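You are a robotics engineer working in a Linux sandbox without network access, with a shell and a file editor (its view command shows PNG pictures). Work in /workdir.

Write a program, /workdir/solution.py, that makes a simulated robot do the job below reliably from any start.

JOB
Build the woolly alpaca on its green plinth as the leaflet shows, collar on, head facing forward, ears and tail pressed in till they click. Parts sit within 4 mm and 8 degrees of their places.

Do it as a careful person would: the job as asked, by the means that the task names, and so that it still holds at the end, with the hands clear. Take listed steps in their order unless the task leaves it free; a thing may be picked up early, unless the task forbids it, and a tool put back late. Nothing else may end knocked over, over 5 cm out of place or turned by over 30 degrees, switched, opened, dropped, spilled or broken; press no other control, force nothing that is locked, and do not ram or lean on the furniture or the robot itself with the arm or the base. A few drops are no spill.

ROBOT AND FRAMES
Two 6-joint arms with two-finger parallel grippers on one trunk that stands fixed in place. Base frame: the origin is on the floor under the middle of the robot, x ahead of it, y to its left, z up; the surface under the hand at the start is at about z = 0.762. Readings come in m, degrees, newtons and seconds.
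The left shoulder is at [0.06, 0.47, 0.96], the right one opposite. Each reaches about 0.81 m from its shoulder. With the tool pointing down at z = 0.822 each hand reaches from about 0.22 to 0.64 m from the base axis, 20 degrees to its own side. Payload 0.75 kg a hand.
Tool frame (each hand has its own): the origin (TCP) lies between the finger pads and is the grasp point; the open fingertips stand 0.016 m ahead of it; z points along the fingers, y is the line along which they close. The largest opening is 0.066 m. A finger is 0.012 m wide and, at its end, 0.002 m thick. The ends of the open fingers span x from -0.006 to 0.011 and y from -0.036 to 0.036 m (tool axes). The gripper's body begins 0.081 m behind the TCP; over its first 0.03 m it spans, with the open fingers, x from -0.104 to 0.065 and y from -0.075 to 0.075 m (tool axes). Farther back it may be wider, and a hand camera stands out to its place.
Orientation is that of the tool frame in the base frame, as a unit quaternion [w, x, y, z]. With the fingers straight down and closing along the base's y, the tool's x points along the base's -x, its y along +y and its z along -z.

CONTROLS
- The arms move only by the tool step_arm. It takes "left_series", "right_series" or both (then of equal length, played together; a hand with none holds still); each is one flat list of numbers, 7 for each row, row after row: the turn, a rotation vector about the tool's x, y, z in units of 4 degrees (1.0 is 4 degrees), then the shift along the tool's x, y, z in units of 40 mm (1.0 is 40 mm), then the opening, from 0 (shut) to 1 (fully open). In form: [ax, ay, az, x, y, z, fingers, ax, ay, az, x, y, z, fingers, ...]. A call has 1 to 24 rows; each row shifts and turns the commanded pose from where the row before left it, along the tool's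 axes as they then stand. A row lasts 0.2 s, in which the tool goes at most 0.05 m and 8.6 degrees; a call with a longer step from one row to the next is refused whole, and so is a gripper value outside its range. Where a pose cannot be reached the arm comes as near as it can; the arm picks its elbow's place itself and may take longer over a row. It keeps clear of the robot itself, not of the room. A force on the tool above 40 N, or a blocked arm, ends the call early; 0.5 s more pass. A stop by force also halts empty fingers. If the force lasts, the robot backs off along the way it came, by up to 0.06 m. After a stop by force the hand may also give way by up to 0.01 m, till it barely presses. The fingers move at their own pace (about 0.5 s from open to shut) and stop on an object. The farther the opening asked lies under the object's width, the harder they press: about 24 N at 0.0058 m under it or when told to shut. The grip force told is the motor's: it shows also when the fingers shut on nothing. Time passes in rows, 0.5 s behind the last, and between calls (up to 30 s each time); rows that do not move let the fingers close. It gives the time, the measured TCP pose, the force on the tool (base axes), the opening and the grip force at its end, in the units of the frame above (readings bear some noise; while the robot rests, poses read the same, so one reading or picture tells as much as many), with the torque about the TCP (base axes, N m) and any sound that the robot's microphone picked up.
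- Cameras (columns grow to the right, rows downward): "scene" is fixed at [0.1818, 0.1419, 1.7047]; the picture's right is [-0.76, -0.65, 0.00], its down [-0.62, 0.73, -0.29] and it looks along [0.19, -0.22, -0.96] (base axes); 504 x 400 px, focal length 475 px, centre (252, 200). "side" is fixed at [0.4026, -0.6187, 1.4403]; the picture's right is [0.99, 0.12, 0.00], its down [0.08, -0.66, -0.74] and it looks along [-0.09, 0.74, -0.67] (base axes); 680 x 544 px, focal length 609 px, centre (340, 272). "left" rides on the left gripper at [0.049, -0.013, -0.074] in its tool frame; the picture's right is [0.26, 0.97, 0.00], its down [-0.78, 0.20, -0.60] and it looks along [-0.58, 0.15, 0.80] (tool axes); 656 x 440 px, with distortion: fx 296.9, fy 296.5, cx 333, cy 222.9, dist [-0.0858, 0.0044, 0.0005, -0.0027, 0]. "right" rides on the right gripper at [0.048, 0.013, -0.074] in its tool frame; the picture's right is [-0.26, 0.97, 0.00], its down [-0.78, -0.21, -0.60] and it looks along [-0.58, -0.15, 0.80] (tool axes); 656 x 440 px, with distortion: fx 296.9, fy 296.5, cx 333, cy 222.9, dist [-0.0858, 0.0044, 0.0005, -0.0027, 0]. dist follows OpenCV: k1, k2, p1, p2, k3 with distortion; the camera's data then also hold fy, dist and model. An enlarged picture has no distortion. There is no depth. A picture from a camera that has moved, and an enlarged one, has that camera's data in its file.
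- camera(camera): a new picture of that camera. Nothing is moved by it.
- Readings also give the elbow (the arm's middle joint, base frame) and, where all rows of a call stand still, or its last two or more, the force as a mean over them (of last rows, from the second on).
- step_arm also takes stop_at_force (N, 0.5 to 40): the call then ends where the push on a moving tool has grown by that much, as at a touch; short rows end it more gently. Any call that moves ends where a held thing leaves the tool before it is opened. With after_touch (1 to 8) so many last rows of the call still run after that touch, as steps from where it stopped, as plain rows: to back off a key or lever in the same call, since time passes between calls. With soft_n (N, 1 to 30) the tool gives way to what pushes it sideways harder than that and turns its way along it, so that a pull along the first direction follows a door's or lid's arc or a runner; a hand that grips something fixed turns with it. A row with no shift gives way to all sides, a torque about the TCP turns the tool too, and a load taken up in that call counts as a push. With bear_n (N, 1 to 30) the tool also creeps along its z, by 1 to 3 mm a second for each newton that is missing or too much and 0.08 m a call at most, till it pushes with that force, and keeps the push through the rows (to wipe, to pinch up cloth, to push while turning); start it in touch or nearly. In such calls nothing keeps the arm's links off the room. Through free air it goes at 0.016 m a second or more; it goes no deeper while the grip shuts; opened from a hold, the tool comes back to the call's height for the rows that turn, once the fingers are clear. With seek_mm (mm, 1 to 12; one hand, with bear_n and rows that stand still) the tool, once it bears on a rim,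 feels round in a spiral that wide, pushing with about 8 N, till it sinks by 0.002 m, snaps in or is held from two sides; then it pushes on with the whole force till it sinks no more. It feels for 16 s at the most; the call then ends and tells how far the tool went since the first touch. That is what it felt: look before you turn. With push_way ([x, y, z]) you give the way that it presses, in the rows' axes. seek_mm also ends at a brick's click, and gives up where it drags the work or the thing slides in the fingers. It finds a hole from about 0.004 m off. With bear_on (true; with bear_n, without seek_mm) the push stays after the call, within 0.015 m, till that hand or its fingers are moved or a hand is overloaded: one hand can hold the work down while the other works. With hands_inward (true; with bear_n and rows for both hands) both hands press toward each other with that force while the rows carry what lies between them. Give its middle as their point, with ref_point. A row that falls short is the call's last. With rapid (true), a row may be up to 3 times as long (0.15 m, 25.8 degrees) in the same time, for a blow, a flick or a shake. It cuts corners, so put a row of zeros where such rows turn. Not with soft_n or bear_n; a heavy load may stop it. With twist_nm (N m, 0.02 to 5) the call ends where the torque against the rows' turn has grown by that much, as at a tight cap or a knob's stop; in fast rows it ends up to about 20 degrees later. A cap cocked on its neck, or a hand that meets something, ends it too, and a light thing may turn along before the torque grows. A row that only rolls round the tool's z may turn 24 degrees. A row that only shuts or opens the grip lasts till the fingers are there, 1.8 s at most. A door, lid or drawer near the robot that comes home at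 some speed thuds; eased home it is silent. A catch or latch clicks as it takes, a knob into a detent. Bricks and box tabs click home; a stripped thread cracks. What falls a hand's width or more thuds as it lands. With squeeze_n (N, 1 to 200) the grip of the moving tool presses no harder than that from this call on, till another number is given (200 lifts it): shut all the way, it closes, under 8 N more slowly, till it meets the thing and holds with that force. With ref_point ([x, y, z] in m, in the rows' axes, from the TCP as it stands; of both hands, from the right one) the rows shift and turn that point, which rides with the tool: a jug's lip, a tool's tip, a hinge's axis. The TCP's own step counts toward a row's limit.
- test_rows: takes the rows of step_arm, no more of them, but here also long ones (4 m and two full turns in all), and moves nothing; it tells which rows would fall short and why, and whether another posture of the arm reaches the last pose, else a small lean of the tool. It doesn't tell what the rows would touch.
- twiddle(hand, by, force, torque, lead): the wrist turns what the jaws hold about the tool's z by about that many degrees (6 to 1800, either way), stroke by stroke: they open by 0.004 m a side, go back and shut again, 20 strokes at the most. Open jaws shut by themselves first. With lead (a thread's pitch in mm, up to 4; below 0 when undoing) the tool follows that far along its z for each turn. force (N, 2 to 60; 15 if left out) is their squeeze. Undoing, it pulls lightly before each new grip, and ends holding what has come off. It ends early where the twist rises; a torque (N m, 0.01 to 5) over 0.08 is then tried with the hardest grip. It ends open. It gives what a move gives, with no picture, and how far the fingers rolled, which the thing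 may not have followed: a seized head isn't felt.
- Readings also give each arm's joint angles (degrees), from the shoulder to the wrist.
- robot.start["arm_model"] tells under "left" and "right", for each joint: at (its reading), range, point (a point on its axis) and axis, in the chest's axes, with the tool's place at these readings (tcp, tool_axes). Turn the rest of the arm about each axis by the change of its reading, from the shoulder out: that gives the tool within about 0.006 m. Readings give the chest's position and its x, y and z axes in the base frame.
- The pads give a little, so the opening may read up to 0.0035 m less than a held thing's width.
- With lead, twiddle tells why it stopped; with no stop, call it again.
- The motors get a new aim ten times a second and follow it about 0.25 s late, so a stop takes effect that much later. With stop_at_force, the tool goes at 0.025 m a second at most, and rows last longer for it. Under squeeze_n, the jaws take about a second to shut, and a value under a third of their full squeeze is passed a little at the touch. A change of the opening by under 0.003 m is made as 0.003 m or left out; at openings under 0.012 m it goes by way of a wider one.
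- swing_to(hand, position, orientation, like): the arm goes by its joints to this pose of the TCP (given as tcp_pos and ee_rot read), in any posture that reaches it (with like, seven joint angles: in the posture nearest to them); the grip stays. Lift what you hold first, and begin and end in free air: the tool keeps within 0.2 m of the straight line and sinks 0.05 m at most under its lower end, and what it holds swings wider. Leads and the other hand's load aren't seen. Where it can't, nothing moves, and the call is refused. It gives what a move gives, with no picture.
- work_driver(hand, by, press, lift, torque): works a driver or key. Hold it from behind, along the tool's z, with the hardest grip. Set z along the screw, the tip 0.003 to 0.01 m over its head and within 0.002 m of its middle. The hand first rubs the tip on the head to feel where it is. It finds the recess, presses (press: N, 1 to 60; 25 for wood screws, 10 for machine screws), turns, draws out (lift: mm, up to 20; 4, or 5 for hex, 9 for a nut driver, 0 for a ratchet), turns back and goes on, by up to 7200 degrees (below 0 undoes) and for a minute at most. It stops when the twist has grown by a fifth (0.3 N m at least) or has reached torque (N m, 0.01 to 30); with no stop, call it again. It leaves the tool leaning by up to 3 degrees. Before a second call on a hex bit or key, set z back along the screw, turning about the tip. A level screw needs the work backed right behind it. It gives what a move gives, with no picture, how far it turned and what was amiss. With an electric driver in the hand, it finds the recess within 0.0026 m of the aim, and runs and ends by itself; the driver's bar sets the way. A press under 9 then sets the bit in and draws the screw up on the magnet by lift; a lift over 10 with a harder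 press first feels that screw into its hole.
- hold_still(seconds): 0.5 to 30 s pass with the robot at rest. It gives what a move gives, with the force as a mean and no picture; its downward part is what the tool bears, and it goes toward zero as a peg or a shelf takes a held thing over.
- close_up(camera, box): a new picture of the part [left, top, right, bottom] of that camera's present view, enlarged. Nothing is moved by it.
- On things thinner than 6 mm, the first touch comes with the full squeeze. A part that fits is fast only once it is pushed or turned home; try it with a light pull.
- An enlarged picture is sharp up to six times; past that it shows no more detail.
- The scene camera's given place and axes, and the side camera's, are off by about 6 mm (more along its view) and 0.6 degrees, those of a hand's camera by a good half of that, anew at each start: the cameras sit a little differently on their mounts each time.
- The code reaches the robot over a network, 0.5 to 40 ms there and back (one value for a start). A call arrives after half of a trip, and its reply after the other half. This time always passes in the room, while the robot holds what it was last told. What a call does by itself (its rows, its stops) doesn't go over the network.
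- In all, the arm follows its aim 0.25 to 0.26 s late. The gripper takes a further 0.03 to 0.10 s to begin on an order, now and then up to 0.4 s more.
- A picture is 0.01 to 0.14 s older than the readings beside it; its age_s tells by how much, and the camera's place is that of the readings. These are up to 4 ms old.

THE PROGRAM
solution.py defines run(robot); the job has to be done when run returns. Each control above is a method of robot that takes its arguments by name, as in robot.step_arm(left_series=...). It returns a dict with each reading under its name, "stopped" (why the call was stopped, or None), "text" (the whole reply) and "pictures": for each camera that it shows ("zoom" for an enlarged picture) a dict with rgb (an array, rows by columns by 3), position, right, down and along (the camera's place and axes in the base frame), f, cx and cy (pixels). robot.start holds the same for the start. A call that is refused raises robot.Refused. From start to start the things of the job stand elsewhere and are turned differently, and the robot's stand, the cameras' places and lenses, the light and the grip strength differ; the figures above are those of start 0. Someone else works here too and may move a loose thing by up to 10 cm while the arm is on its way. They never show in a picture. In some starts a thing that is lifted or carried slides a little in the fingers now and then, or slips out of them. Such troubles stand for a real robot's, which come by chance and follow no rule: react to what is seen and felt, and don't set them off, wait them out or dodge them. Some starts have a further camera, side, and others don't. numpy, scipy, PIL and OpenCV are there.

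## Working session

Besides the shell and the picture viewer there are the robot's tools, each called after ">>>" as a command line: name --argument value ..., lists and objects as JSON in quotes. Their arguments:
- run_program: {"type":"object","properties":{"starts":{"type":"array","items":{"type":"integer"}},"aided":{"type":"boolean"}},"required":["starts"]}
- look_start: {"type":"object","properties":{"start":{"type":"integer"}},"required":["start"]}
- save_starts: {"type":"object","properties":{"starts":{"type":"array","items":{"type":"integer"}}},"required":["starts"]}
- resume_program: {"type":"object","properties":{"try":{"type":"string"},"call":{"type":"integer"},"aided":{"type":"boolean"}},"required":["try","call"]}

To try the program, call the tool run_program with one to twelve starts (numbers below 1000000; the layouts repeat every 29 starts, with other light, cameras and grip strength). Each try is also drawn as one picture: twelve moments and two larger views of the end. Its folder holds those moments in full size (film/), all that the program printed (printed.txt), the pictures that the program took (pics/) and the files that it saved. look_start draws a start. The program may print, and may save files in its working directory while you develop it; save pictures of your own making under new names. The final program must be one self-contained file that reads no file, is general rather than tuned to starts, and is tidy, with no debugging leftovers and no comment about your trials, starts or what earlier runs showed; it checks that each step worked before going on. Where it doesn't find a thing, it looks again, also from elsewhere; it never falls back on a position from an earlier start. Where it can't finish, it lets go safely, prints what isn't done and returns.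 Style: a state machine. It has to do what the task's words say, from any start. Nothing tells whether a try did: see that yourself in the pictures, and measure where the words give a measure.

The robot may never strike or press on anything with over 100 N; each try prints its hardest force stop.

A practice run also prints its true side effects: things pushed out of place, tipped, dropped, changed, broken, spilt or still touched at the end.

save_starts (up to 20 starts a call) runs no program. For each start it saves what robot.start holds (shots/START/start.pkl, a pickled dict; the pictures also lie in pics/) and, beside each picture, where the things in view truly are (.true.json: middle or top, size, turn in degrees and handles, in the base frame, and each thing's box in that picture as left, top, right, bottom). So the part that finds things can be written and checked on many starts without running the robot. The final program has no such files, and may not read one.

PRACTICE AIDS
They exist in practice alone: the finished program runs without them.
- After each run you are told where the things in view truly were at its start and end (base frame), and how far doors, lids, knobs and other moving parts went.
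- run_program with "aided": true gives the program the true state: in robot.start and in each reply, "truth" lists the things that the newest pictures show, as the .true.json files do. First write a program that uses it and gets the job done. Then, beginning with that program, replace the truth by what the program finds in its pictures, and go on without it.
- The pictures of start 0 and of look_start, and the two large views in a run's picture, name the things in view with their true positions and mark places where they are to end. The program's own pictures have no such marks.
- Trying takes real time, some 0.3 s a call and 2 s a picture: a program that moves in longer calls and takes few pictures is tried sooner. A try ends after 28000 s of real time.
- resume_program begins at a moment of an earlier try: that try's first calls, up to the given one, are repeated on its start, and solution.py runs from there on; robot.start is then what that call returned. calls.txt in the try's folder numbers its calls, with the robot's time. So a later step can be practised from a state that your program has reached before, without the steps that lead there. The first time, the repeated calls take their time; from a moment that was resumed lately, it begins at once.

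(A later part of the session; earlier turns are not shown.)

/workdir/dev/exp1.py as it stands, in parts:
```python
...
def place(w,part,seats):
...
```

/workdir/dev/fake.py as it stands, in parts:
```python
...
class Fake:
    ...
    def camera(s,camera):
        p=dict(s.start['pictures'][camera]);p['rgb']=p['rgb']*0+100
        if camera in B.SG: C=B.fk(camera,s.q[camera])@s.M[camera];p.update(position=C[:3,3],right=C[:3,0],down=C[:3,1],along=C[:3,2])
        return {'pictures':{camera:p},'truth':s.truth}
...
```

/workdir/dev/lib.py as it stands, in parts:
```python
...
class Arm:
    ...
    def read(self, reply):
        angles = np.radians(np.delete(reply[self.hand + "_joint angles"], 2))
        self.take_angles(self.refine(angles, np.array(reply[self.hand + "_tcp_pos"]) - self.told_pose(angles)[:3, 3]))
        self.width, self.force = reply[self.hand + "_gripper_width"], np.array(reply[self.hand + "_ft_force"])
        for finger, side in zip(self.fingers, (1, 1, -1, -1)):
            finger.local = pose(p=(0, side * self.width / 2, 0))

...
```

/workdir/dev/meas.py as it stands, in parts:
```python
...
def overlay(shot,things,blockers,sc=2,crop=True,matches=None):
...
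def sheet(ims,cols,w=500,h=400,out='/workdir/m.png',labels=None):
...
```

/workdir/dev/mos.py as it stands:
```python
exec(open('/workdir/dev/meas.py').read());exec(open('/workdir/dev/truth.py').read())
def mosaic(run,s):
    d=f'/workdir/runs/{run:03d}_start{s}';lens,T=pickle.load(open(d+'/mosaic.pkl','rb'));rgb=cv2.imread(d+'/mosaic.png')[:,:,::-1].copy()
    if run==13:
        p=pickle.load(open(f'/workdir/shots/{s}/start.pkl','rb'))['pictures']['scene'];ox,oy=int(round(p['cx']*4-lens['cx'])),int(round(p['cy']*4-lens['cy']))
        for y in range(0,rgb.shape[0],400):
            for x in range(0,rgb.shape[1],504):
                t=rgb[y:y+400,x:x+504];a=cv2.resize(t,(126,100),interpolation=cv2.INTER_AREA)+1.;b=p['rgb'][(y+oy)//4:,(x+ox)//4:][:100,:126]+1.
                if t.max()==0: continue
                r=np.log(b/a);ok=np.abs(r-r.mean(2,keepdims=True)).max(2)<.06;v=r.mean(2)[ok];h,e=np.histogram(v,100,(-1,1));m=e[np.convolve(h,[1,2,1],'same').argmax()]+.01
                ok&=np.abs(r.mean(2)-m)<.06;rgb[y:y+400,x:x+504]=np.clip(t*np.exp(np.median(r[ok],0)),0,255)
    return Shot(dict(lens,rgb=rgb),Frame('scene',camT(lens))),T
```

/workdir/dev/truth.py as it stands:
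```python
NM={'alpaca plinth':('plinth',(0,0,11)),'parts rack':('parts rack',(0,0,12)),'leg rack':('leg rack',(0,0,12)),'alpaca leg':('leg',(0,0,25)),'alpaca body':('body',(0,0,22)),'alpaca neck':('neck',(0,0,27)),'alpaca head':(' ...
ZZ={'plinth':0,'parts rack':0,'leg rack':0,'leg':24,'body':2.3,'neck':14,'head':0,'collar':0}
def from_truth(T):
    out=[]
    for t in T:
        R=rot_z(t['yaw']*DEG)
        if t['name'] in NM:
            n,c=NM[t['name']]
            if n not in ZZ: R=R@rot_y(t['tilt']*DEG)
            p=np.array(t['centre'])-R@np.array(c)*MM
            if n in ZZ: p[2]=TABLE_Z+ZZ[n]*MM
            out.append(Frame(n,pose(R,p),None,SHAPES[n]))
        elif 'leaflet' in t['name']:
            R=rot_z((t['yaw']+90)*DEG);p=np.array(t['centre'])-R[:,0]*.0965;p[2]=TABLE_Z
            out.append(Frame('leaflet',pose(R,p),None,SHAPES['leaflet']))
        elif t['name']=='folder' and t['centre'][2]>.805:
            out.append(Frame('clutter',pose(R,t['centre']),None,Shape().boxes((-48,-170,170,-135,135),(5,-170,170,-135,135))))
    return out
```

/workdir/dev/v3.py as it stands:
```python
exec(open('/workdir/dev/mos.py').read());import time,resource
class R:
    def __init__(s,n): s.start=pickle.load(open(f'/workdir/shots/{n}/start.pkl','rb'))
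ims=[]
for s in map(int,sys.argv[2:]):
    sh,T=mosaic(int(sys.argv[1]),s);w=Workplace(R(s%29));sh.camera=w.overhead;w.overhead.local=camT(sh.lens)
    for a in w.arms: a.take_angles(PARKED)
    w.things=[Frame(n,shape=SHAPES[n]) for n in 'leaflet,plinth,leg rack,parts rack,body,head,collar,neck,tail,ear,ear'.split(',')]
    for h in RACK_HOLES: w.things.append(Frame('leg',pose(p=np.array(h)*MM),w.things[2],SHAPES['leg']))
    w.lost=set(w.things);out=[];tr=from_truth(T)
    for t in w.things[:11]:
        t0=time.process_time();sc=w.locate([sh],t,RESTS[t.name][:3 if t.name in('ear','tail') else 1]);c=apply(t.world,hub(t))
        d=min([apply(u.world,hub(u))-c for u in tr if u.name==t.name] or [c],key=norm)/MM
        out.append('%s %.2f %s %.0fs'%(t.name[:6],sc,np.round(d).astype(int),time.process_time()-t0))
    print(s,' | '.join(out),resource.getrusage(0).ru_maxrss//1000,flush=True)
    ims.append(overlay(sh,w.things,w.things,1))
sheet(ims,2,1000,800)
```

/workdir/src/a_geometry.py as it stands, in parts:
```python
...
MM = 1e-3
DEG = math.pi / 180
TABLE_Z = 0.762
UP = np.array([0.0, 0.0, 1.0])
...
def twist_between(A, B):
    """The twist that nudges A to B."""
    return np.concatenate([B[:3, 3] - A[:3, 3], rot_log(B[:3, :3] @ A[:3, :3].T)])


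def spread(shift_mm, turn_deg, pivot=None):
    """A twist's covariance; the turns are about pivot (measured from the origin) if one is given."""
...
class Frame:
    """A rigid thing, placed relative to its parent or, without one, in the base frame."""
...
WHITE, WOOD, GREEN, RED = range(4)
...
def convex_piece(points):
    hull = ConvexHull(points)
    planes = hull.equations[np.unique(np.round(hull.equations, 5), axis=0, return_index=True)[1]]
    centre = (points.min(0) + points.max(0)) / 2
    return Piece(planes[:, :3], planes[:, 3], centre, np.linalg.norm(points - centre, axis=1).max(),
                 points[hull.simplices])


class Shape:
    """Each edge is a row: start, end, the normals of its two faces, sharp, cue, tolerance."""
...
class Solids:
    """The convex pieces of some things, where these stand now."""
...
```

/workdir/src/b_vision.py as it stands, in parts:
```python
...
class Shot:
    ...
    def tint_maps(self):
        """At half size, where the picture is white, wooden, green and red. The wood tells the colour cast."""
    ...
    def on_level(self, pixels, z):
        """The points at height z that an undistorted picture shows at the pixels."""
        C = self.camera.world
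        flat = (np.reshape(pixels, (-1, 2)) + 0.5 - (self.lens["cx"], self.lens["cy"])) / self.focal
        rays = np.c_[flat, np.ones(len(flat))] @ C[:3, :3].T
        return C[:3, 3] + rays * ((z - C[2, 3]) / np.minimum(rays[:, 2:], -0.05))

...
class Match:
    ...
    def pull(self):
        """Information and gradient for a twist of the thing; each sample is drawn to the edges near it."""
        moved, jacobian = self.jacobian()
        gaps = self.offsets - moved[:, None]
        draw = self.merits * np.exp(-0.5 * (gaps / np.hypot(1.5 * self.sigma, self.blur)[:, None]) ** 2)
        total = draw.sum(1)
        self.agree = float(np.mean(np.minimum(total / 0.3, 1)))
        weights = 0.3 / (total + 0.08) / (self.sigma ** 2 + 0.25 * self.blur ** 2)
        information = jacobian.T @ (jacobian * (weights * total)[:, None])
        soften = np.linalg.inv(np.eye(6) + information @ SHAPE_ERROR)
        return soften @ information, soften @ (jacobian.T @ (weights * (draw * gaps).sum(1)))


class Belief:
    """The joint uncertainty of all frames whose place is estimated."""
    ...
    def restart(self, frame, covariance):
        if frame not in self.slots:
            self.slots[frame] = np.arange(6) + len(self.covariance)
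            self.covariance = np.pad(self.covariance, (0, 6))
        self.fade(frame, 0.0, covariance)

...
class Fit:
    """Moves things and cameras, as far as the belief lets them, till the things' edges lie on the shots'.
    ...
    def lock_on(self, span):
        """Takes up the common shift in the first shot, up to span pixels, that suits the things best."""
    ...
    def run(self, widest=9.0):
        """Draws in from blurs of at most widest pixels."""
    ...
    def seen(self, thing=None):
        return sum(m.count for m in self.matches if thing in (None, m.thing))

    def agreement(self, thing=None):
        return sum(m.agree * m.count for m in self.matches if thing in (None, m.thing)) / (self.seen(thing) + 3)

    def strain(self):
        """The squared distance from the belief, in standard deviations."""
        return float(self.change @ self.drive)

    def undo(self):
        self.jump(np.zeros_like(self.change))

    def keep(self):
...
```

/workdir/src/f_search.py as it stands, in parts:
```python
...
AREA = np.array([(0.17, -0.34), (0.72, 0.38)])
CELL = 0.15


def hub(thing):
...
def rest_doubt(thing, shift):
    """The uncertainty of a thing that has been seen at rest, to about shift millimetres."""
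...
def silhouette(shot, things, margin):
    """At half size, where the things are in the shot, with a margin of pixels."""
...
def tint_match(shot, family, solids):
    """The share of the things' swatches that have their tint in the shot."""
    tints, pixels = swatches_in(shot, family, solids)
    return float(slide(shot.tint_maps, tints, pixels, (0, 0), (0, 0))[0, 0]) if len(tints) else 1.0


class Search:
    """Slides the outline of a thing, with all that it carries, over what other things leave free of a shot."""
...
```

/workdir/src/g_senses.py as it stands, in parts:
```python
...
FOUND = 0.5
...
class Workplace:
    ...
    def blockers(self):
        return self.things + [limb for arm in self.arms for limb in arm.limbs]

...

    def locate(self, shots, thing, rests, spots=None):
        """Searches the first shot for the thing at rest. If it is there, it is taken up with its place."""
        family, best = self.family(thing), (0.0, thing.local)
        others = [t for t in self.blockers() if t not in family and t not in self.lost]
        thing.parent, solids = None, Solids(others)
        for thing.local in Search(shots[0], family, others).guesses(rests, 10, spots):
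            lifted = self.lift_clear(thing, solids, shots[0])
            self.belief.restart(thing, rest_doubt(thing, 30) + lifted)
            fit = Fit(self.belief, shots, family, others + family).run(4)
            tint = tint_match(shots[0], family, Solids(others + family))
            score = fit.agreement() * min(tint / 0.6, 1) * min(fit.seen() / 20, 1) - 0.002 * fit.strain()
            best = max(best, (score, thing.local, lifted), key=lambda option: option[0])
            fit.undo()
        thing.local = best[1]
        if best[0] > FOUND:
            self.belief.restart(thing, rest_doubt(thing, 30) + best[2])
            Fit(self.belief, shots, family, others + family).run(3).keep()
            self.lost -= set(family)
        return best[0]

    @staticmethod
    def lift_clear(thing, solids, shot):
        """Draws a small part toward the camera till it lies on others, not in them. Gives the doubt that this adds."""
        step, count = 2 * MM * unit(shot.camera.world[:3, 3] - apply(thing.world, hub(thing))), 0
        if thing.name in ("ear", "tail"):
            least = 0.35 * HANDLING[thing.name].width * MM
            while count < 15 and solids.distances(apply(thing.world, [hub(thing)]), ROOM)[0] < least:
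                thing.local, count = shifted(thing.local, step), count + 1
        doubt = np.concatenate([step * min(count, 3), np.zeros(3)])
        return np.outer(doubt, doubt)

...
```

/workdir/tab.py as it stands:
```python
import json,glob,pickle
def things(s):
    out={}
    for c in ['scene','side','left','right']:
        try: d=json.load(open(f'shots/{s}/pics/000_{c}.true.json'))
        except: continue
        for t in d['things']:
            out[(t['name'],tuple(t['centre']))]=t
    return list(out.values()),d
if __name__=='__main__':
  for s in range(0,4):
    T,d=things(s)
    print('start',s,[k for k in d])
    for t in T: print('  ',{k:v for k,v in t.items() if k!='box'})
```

View /workdir/m.png

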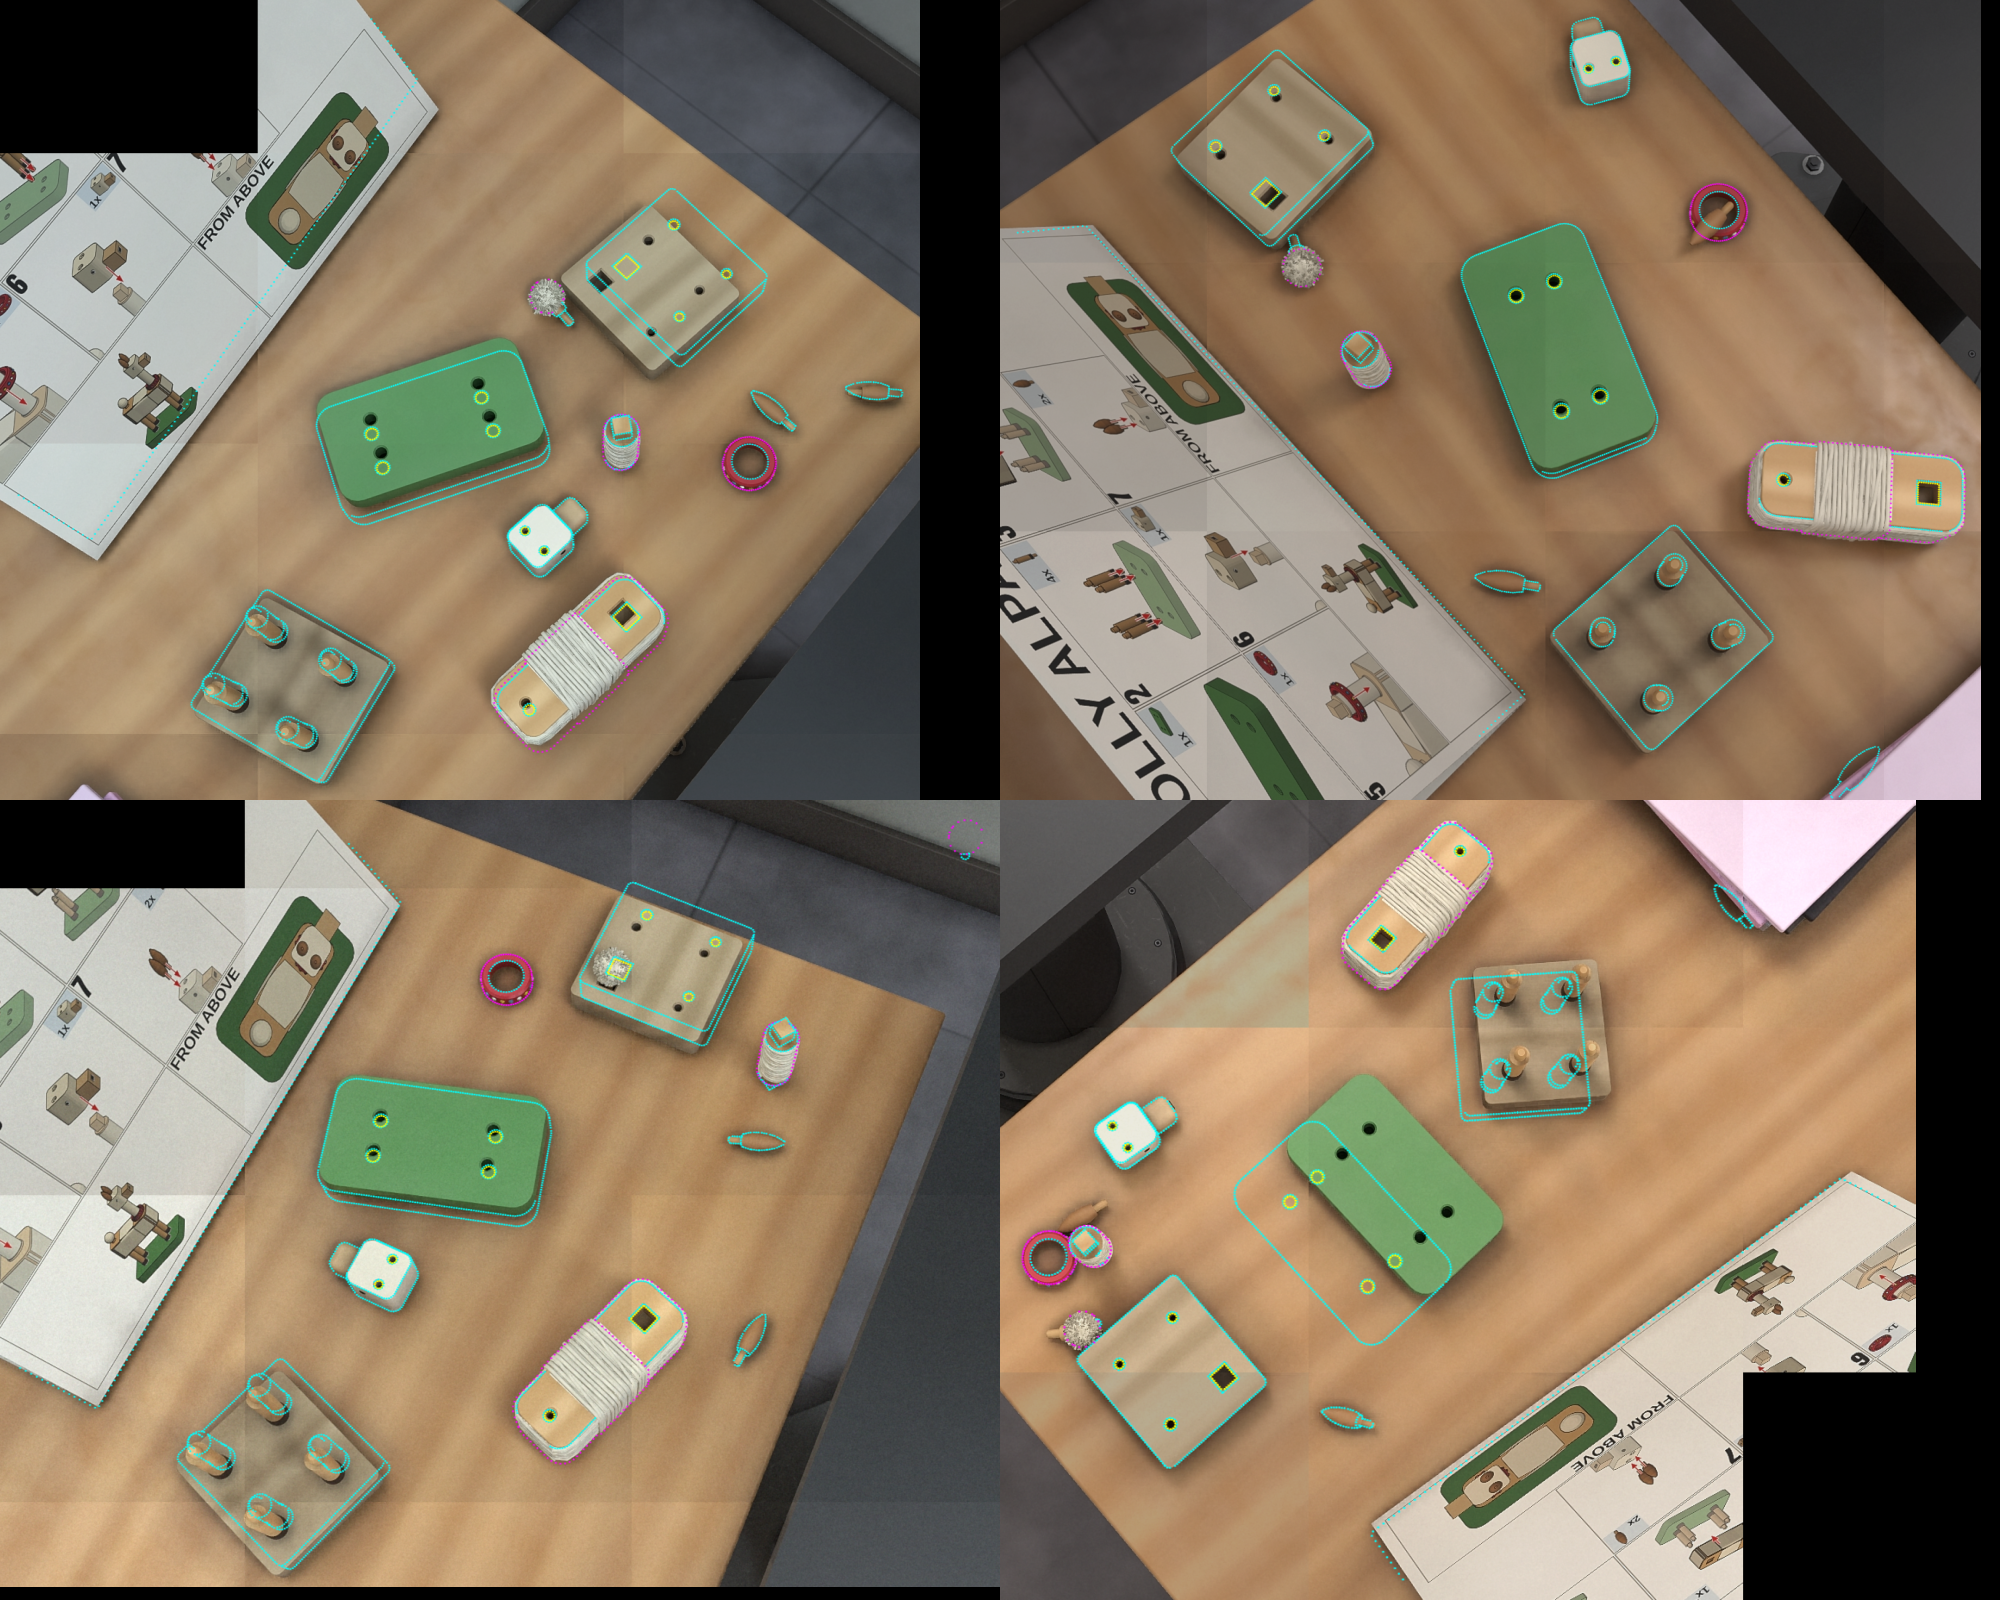

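```bash
cd /workdir; sed -i "s/out.append('%s %.2f %s %.0fs'%(t.name\[:6\],sc,np.round(d).astype(int),time.process_time()-t0))/out.append('%s %.2f %s'%(t.name[:6],sc,np.round(d).astype(int) if norm(d)<400 else ''));os.getenv('V') and print(t.name,twist_between(camT(sh.lens),w.overhead.local)\/np.repeat([MM,DEG],3))/" dev/v3.py; V=1 python3 dev/v3.py 13 9; python3 -c "
import tab
for s in (0,9,22):
    print([(t['name'],t['size'],t['centre'],t['yaw']) for t in tab.things(s)[0] if 'leafl' in t['name'] or 'tub' in t['name']], set(t['name'] for t in tab.things(s)[0]))"
```

```text
leaflet [ 0.12 -0.62 -6.21  0.32  0.1  -0.  ]
plinth [-4.98 -3.71  7.5   2.02 -2.55 -0.1 ]
leg rack [-6.79 -1.03  5.38  1.07 -3.15 -0.12]
parts rack [-6.67 -0.83  5.31  1.   -3.11 -0.06]
body [-6.   -0.84  5.25  1.01 -2.92 -0.05]
head [-5.21 -0.52  4.99  0.94 -2.73 -0.04]
collar [-5.02 -0.58  5.02  0.93 -2.71 -0.13]
neck [-4.37 -0.45  4.67  0.91 -2.59 -0.12]
tail [-4.4  -0.45  4.67  0.91 -2.59 -0.12]
ear [-4.46 -0.43  4.69  0.91 -2.6  -0.1 ]
ear [-4.47 -0.44  4.7   0.91 -2.6  -0.09]
9 leafle 0.96  | plinth 0.84 [-44 -28   0] | leg ra 0.77  | parts  0.61  | body 0.83 [-51 -12   0] | head 0.88 [-50 -19   0] | collar 0.71 [-50 -15   1] | neck 0.75 [-41 -10   0] | tail 0.72 [-47 -24  -1] | ear 0.66 [-45  -9  -3] | ear 0.50 [  52 -226    1] 191
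[('woolly alpaca leaflet', [0.42, 0.193, 0.265], [0.713, 0.028, 0.895], -82.0)] {'alpaca leg', 'leg rack', 'woolly alpaca leaflet', 'beaded collar', 'pompom tail', 'alpaca neck', 'alpaca head', 'folder', 'alpaca plinth', 'parts rack', 'alpaca ear', 'alpaca body'}
[('woolly alpaca leaflet', [0.42, 0.193, 0.265], [0.666, -0.08, 0.895], -84.0)] {'alpaca leg', 'leg rack', 'woolly alpaca leaflet', 'beaded collar', 'pompom tail', 'alpaca neck', 'alpaca head', 'folder', 'alpaca plinth', 'parts rack', 'alpaca ear', 'alpaca body'}
[('woolly alpaca leaflet', [0.42, 0.193, 0.265], [0.751, 0.084, 0.895], -96.0)] {'alpaca leg', 'leg rack', 'woolly alpaca leaflet', 'beaded collar', 'pompom tail', 'alpaca neck', 'alpaca head', 'folder', 'alpaca plinth', 'parts rack', 'alpaca ear', 'alpaca body'}
```

```bash
cd /workdir; cat > dev/v4.py <<'E'
exec(open('/workdir/dev/mos.py').read());ims=[]
for s in (9,0,22):
    sh,T=mosaic(13,s);th=from_truth(T);b=Belief();C=sh.camera.local;b.restart(sh.camera,spread(8,.7));big=[t for t in th if t.name in ZZ]
    for t in big: b.restart(t,spread((.5,.5,.1),(.1,.1,.7)))
    f=Fit(b,[sh],big,th).lock_on(50).run(4);f.keep();print(s,twist_between(C,sh.camera.local)/np.repeat([MM,DEG],3),[(t.name,round(f.agreement(t),2)) for t in big])
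    for n in('plinth','parts rack'): ims.append(overlay(sh,[t for t in th if t.name==n],th,3))
sheet(ims,3,660,600)
E
python3 dev/v4.py
```

```text
9 [-17.27   8.57   7.87  -0.21  -0.6    0.4 ] [('plinth', 0.93), ('leg', 0.57), ('leg', 0.75), ('leg', 0.78), ('leg', 0.82), ('body', 0.92), ('neck', 0.87), ('collar', 0.79), ('head', 0.93)]
0 [ 1.67 -1.65 10.74 -0.08  0.38 -0.01] [('plinth', 0.93), ('leg', 0.78), ('leg', 0.8), ('leg', 0.77), ('leg', 0.88), ('body', 0.85), ('neck', 0.88), ('collar', 0.84), ('head', 0.94)]
22 [-5.54 12.41 11.71 -1.24  0.04 -0.1 ] [('plinth', 0.88), ('leg', 0.76), ('leg', 0.74), ('leg', 0.76), ('leg', 0.7), ('body', 0.91), ('neck', 0.89), ('collar', 0.88), ('head', 0.92)]
```

View /workdir/m.png

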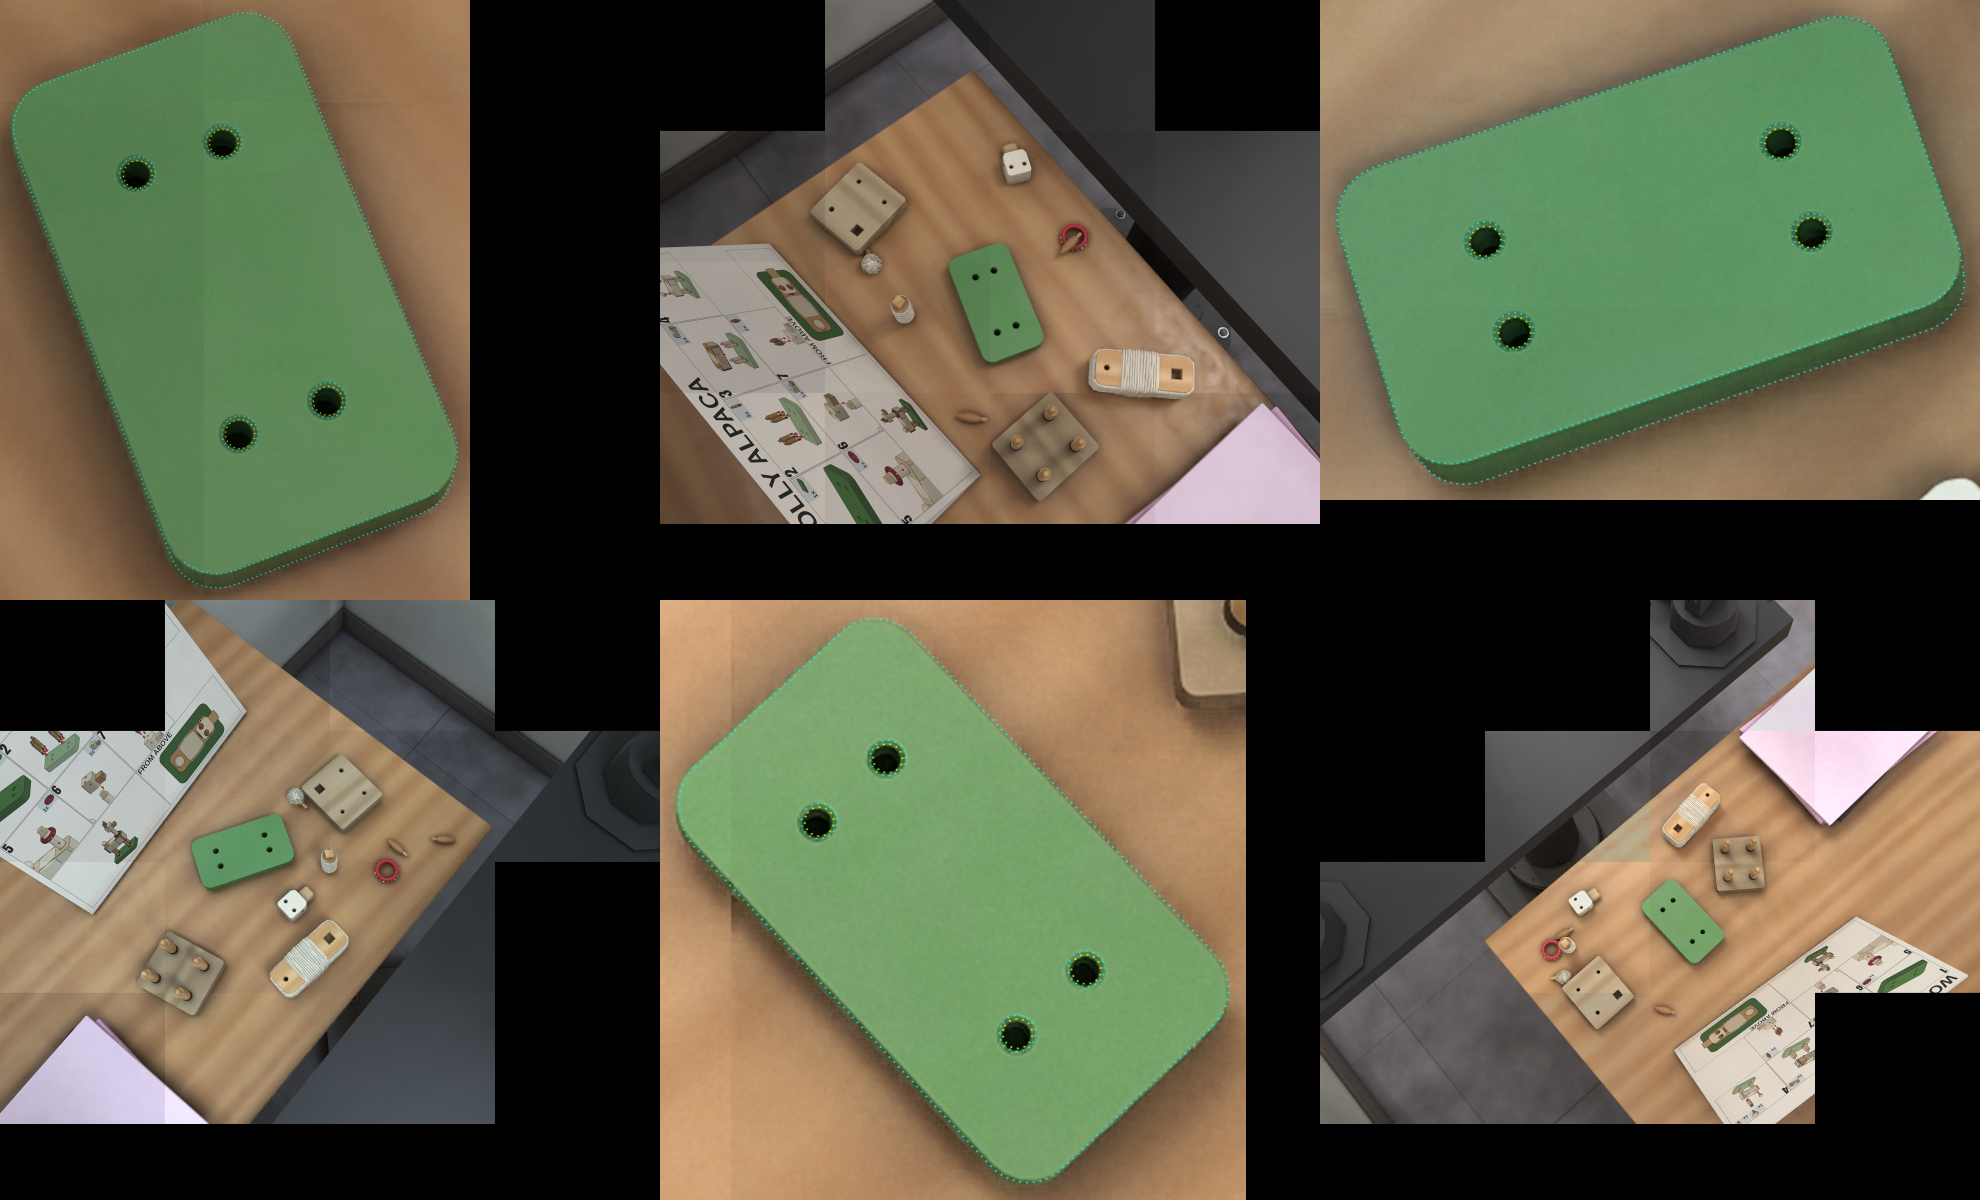

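```bash
cd /workdir; cat > dev/ed.py <<'E'
def sub(f,a,b,n=1):
    f='/workdir/'+f;s=open(f).read();assert s.count(a)>=1,(f,a);open(f,'w').write(s.replace(a,b) if n==0 else s.replace(a,b,n))
def between(f,a,b,new):
    f='/workdir/'+f;s=open(f).read();i=s.index(a);j=s.index(b,i) if b else len(s);open(f,'w').write(s[:i]+new+s[j:])
A,B,C,D,E,F,G,H=['src/'+n+'.py' for n in 'a_geometry b_vision c_parts d_arm e_plan f_search g_senses h_job'.split()]
E
python3 - <<'E'
exec(open('/workdir/dev/ed.py').read())
sub(B,"weights = 0.3 / (total + 0.08)","weights = min(0.3, 14 / self.count) / (total + 0.08)")
between(G,"    def locate(","    @staticmethod",'''    def try_place(self, shots, family, others, guess):
        """Fits the thing that heads the family from a guess at its place; gives the score and the open fit."""
        thing = family[0]
        thing.parent, thing.local = None, guess
        lifted = self.lift_clear(thing, Solids(others), shots[0])
        self.belief.restart(thing, rest_doubt(thing, 25) + lifted)
        fit = Fit(self.belief, shots, family, others + family).run(4)
        tint = np.clip(2 * tint_match(shots[0], family, Solids(others + family)) - 0.4, 0, 1)
        return fit.agreement() * tint * min(fit.seen() / 16, 1) - 0.004 * fit.strain(), fit

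    def locate(self, shots, thing, rests, spots=None):
        """Searches the first shot for the thing at rest. If it is there, it is taken up with its place."""
        family, best = self.family(thing), (0.0, thing.world)
        others = [t for t in self.blockers() if t not in family and t not in self.lost]
        thing.parent = None
        guesses = Search(shots[0], family, others).guesses(rests, 12, spots)
        if thing.name in SMALL:
            guesses += Search(shots[0], family, [t for t in others if t.name not in FLAT]).guesses(rests, 12, spots)
        for guess in guesses:
            score, fit = self.try_place(shots, family, others, guess)
            fit.undo()
            best = max(best, (score, guess), key=lambda pair: pair[0])
        if best[0] > FOUND:
            self.try_place(shots, family, others, best[1])[1].keep()
            self.lost -= set(family)
        return best[0]

''')
sub(G,'if thing.name in ("ear", "tail"):','if thing.name in SMALL:')
sub(F,'if thing.name in ("ear", "tail"):','if thing.name in SMALL:')
sub(F,'CELL = 0.15\n','CELL = 0.15\nSMALL, FLAT = ("ear", "tail"), ("plinth", "leg rack", "parts rack", "collar")\n')
open('/workdir/'+F,'a').write('''

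def find_clutter(shot, known):
    """Blocks over the large pale patches on the table that the known things don't account for."""
    pale = (shot.tint_maps[WHITE] > 0) & ~silhouette(shot, known, 12)
    pale = cv2.morphologyEx(pale.astype(np.uint8), cv2.MORPH_OPEN, np.ones((9, 9)))
    beside_wood = cv2.blur(shot.tint_maps[WOOD], (25, 25)) > 40
    blocks = []
    for contour in cv2.findContours(pale, cv2.RETR_EXTERNAL, cv2.CHAIN_APPROX_NONE)[0]:
        rim = shot.on_level(2 * cv2.approxPolyDP(cv2.convexHull(contour), 3, True), TABLE_Z + 0.045)
        if (len(rim) > 2 and cv2.contourArea(np.float32(rim[:, :2])) > 0.004
                and beside_wood[contour[:, 0, 1], contour[:, 0, 0]].mean() > 0.15):
            shape = Shape()
            shape.pieces.append(convex_piece(np.vstack([rim + 0.012 * UP, rim - 0.045 * UP])))
            blocks.append(Frame("clutter", shape=shape))
    return blocks
''')
sub('dev/v3.py',"t0=time.process_time();","t0=time.process_time()\n        if t.name=='collar': cl=find_clutter(sh,[u for u in w.things if u not in w.lost]);w.things+=cl;out.append('clutter %s'%[c.shape.pieces[0].centre.round(2) for c in cl])\n        ")
sub('dev/v3.py',"ims.append(overlay(sh,w.things,w.things,1))","sh.rgb[cv2.resize(silhouette(sh,cl,0).astype(np.uint8),None,fx=2,fy=2)>0]//=2;ims.append(overlay(sh,w.things,w.things,1))")
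sub('dev/v3.py',"sheet(ims,2,1000,800)","sheet(ims,4,500,430) if len(ims)>4 else sheet(ims,2,1000,800)")
E
time python3 dev/v3.py 13 0 2 7 9 14 17 22 24
```

```text
0 leafle 0.95  | plinth 0.90 [-10   3   0] | leg ra 0.72  | parts  0.87  | body 0.84 [-3 10  0] | head 0.91 [-3 10  0] | clutter [array([0.36, 0.4 , 0.79]), array([ 0.75, -0.36,  0.79])] | collar 0.84 [-4 10  0] | neck 0.78 [-3  8  0] | tail 0.67 [-14   4 -15] | ear 0.73 [-3 10 -3] | ear 0.63 [-7 11 -3] 191
2 leafle 0.96  | plinth 0.48 [-28 -10   0] | leg ra 0.82  | parts  0.78  | body 0.88 [1 3 0] | head 0.88 [5 6 0] | clutter [] | collar 0.86 [3 3 1] | neck 0.81 [4 2 0] | tail 0.80 [-4 14 -1] | ear 0.77 [4 6 1] | ear 0.77 [ 1  4 -3] 272
7 leafle 0.95  | plinth 0.97 [9 0 0] | leg ra 0.89  | parts  0.85  | body 0.92 [ 9 -2  0] | head 0.93 [ 9 -2  0] | clutter [] | collar 0.89 [10 -2  1] | neck 0.83 [ 9 -2  0] | tail 0.77 [11 -1 -1] | ear 0.72 [ 9 -2 -2] | ear 0.67 [ 9 -4 -3] 272
9 leafle 0.96  | plinth 0.90 [-16   7   0] | leg ra 0.90  | parts  0.87  | body 0.93 [-11   5   0] | head 0.74 [-9  6  0] | clutter [array([0.35, 0.33, 0.79])] | collar 0.74 [-10   6   0] | neck 0.89 [-10   7   0] | tail 0.67 [-15  -9 -14] | ear 0.86 [-12   9   3] | ear 0.70 [-11   8   1] 273
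14 leafle 0.94  | plinth 0.90 [  3 -10   0] | leg ra 0.83  | parts  0.79  | body 0.88 [  5 -11   0] | head 0.74 [  4 -12   0] | clutter [array([0.39, 0.46, 0.79])] | collar 0.83 [  4 -12   0] | neck 0.85 [  5 -11   0] | tail 0.64 [ 17 -27 -14] | ear 0.77 [ 2 -7  1] | ear 0.68 [  5 -14  -2] 273
17 leafle 0.96  | plinth 0.90 [14 -9  0] | leg ra 0.84  | parts  0.77  | body 0.85 [14 -6  0] | head 0.71 [14 -5  0] | clutter [array([0.37, 0.36, 0.79])] | collar 0.82 [16 -6  0] | neck 0.77 [15 -6  0] | tail 0.51 [18 -3  1] | ear 0.77 [16 -7 -3] | ear 0.73 [14 -6  1] 282
22 leafle 0.94  | plinth 0.80 [ 5 13  0] | leg ra 0.84  | parts  0.84  | body 0.91 [-5  5  0] | head 0.92 [-6  5  0] | clutter [array([0.4 , 0.5 , 0.79]), array([0.19, 0.52, 0.79])] | collar 0.80 [-6  5  1] | neck 0.91 [-5  4  0] | tail 0.62 [-6 -1 -1] | ear 0.74 [-5  5 -3] | ear 0.58 [  76 -226   -7] 319
24 leafle 0.93  | plinth 0.91 [6 3 0] | leg ra 0.82  | parts  0.88  | body 0.91 [7 7 0] | head 0.37 [ 4 12  0] | clutter [array([0.39, 0.53, 0.79])] | collar 0.89 [11 10  1] | neck 0.84 [11  9  0] | tail 0.74 [ 0  1 -1] | ear 0.71 [ 8 12 -3] | ear 0.59 [9 9 1] 329
real	2m18.336s
user	2m17.781s
sys	0m0.684s
```

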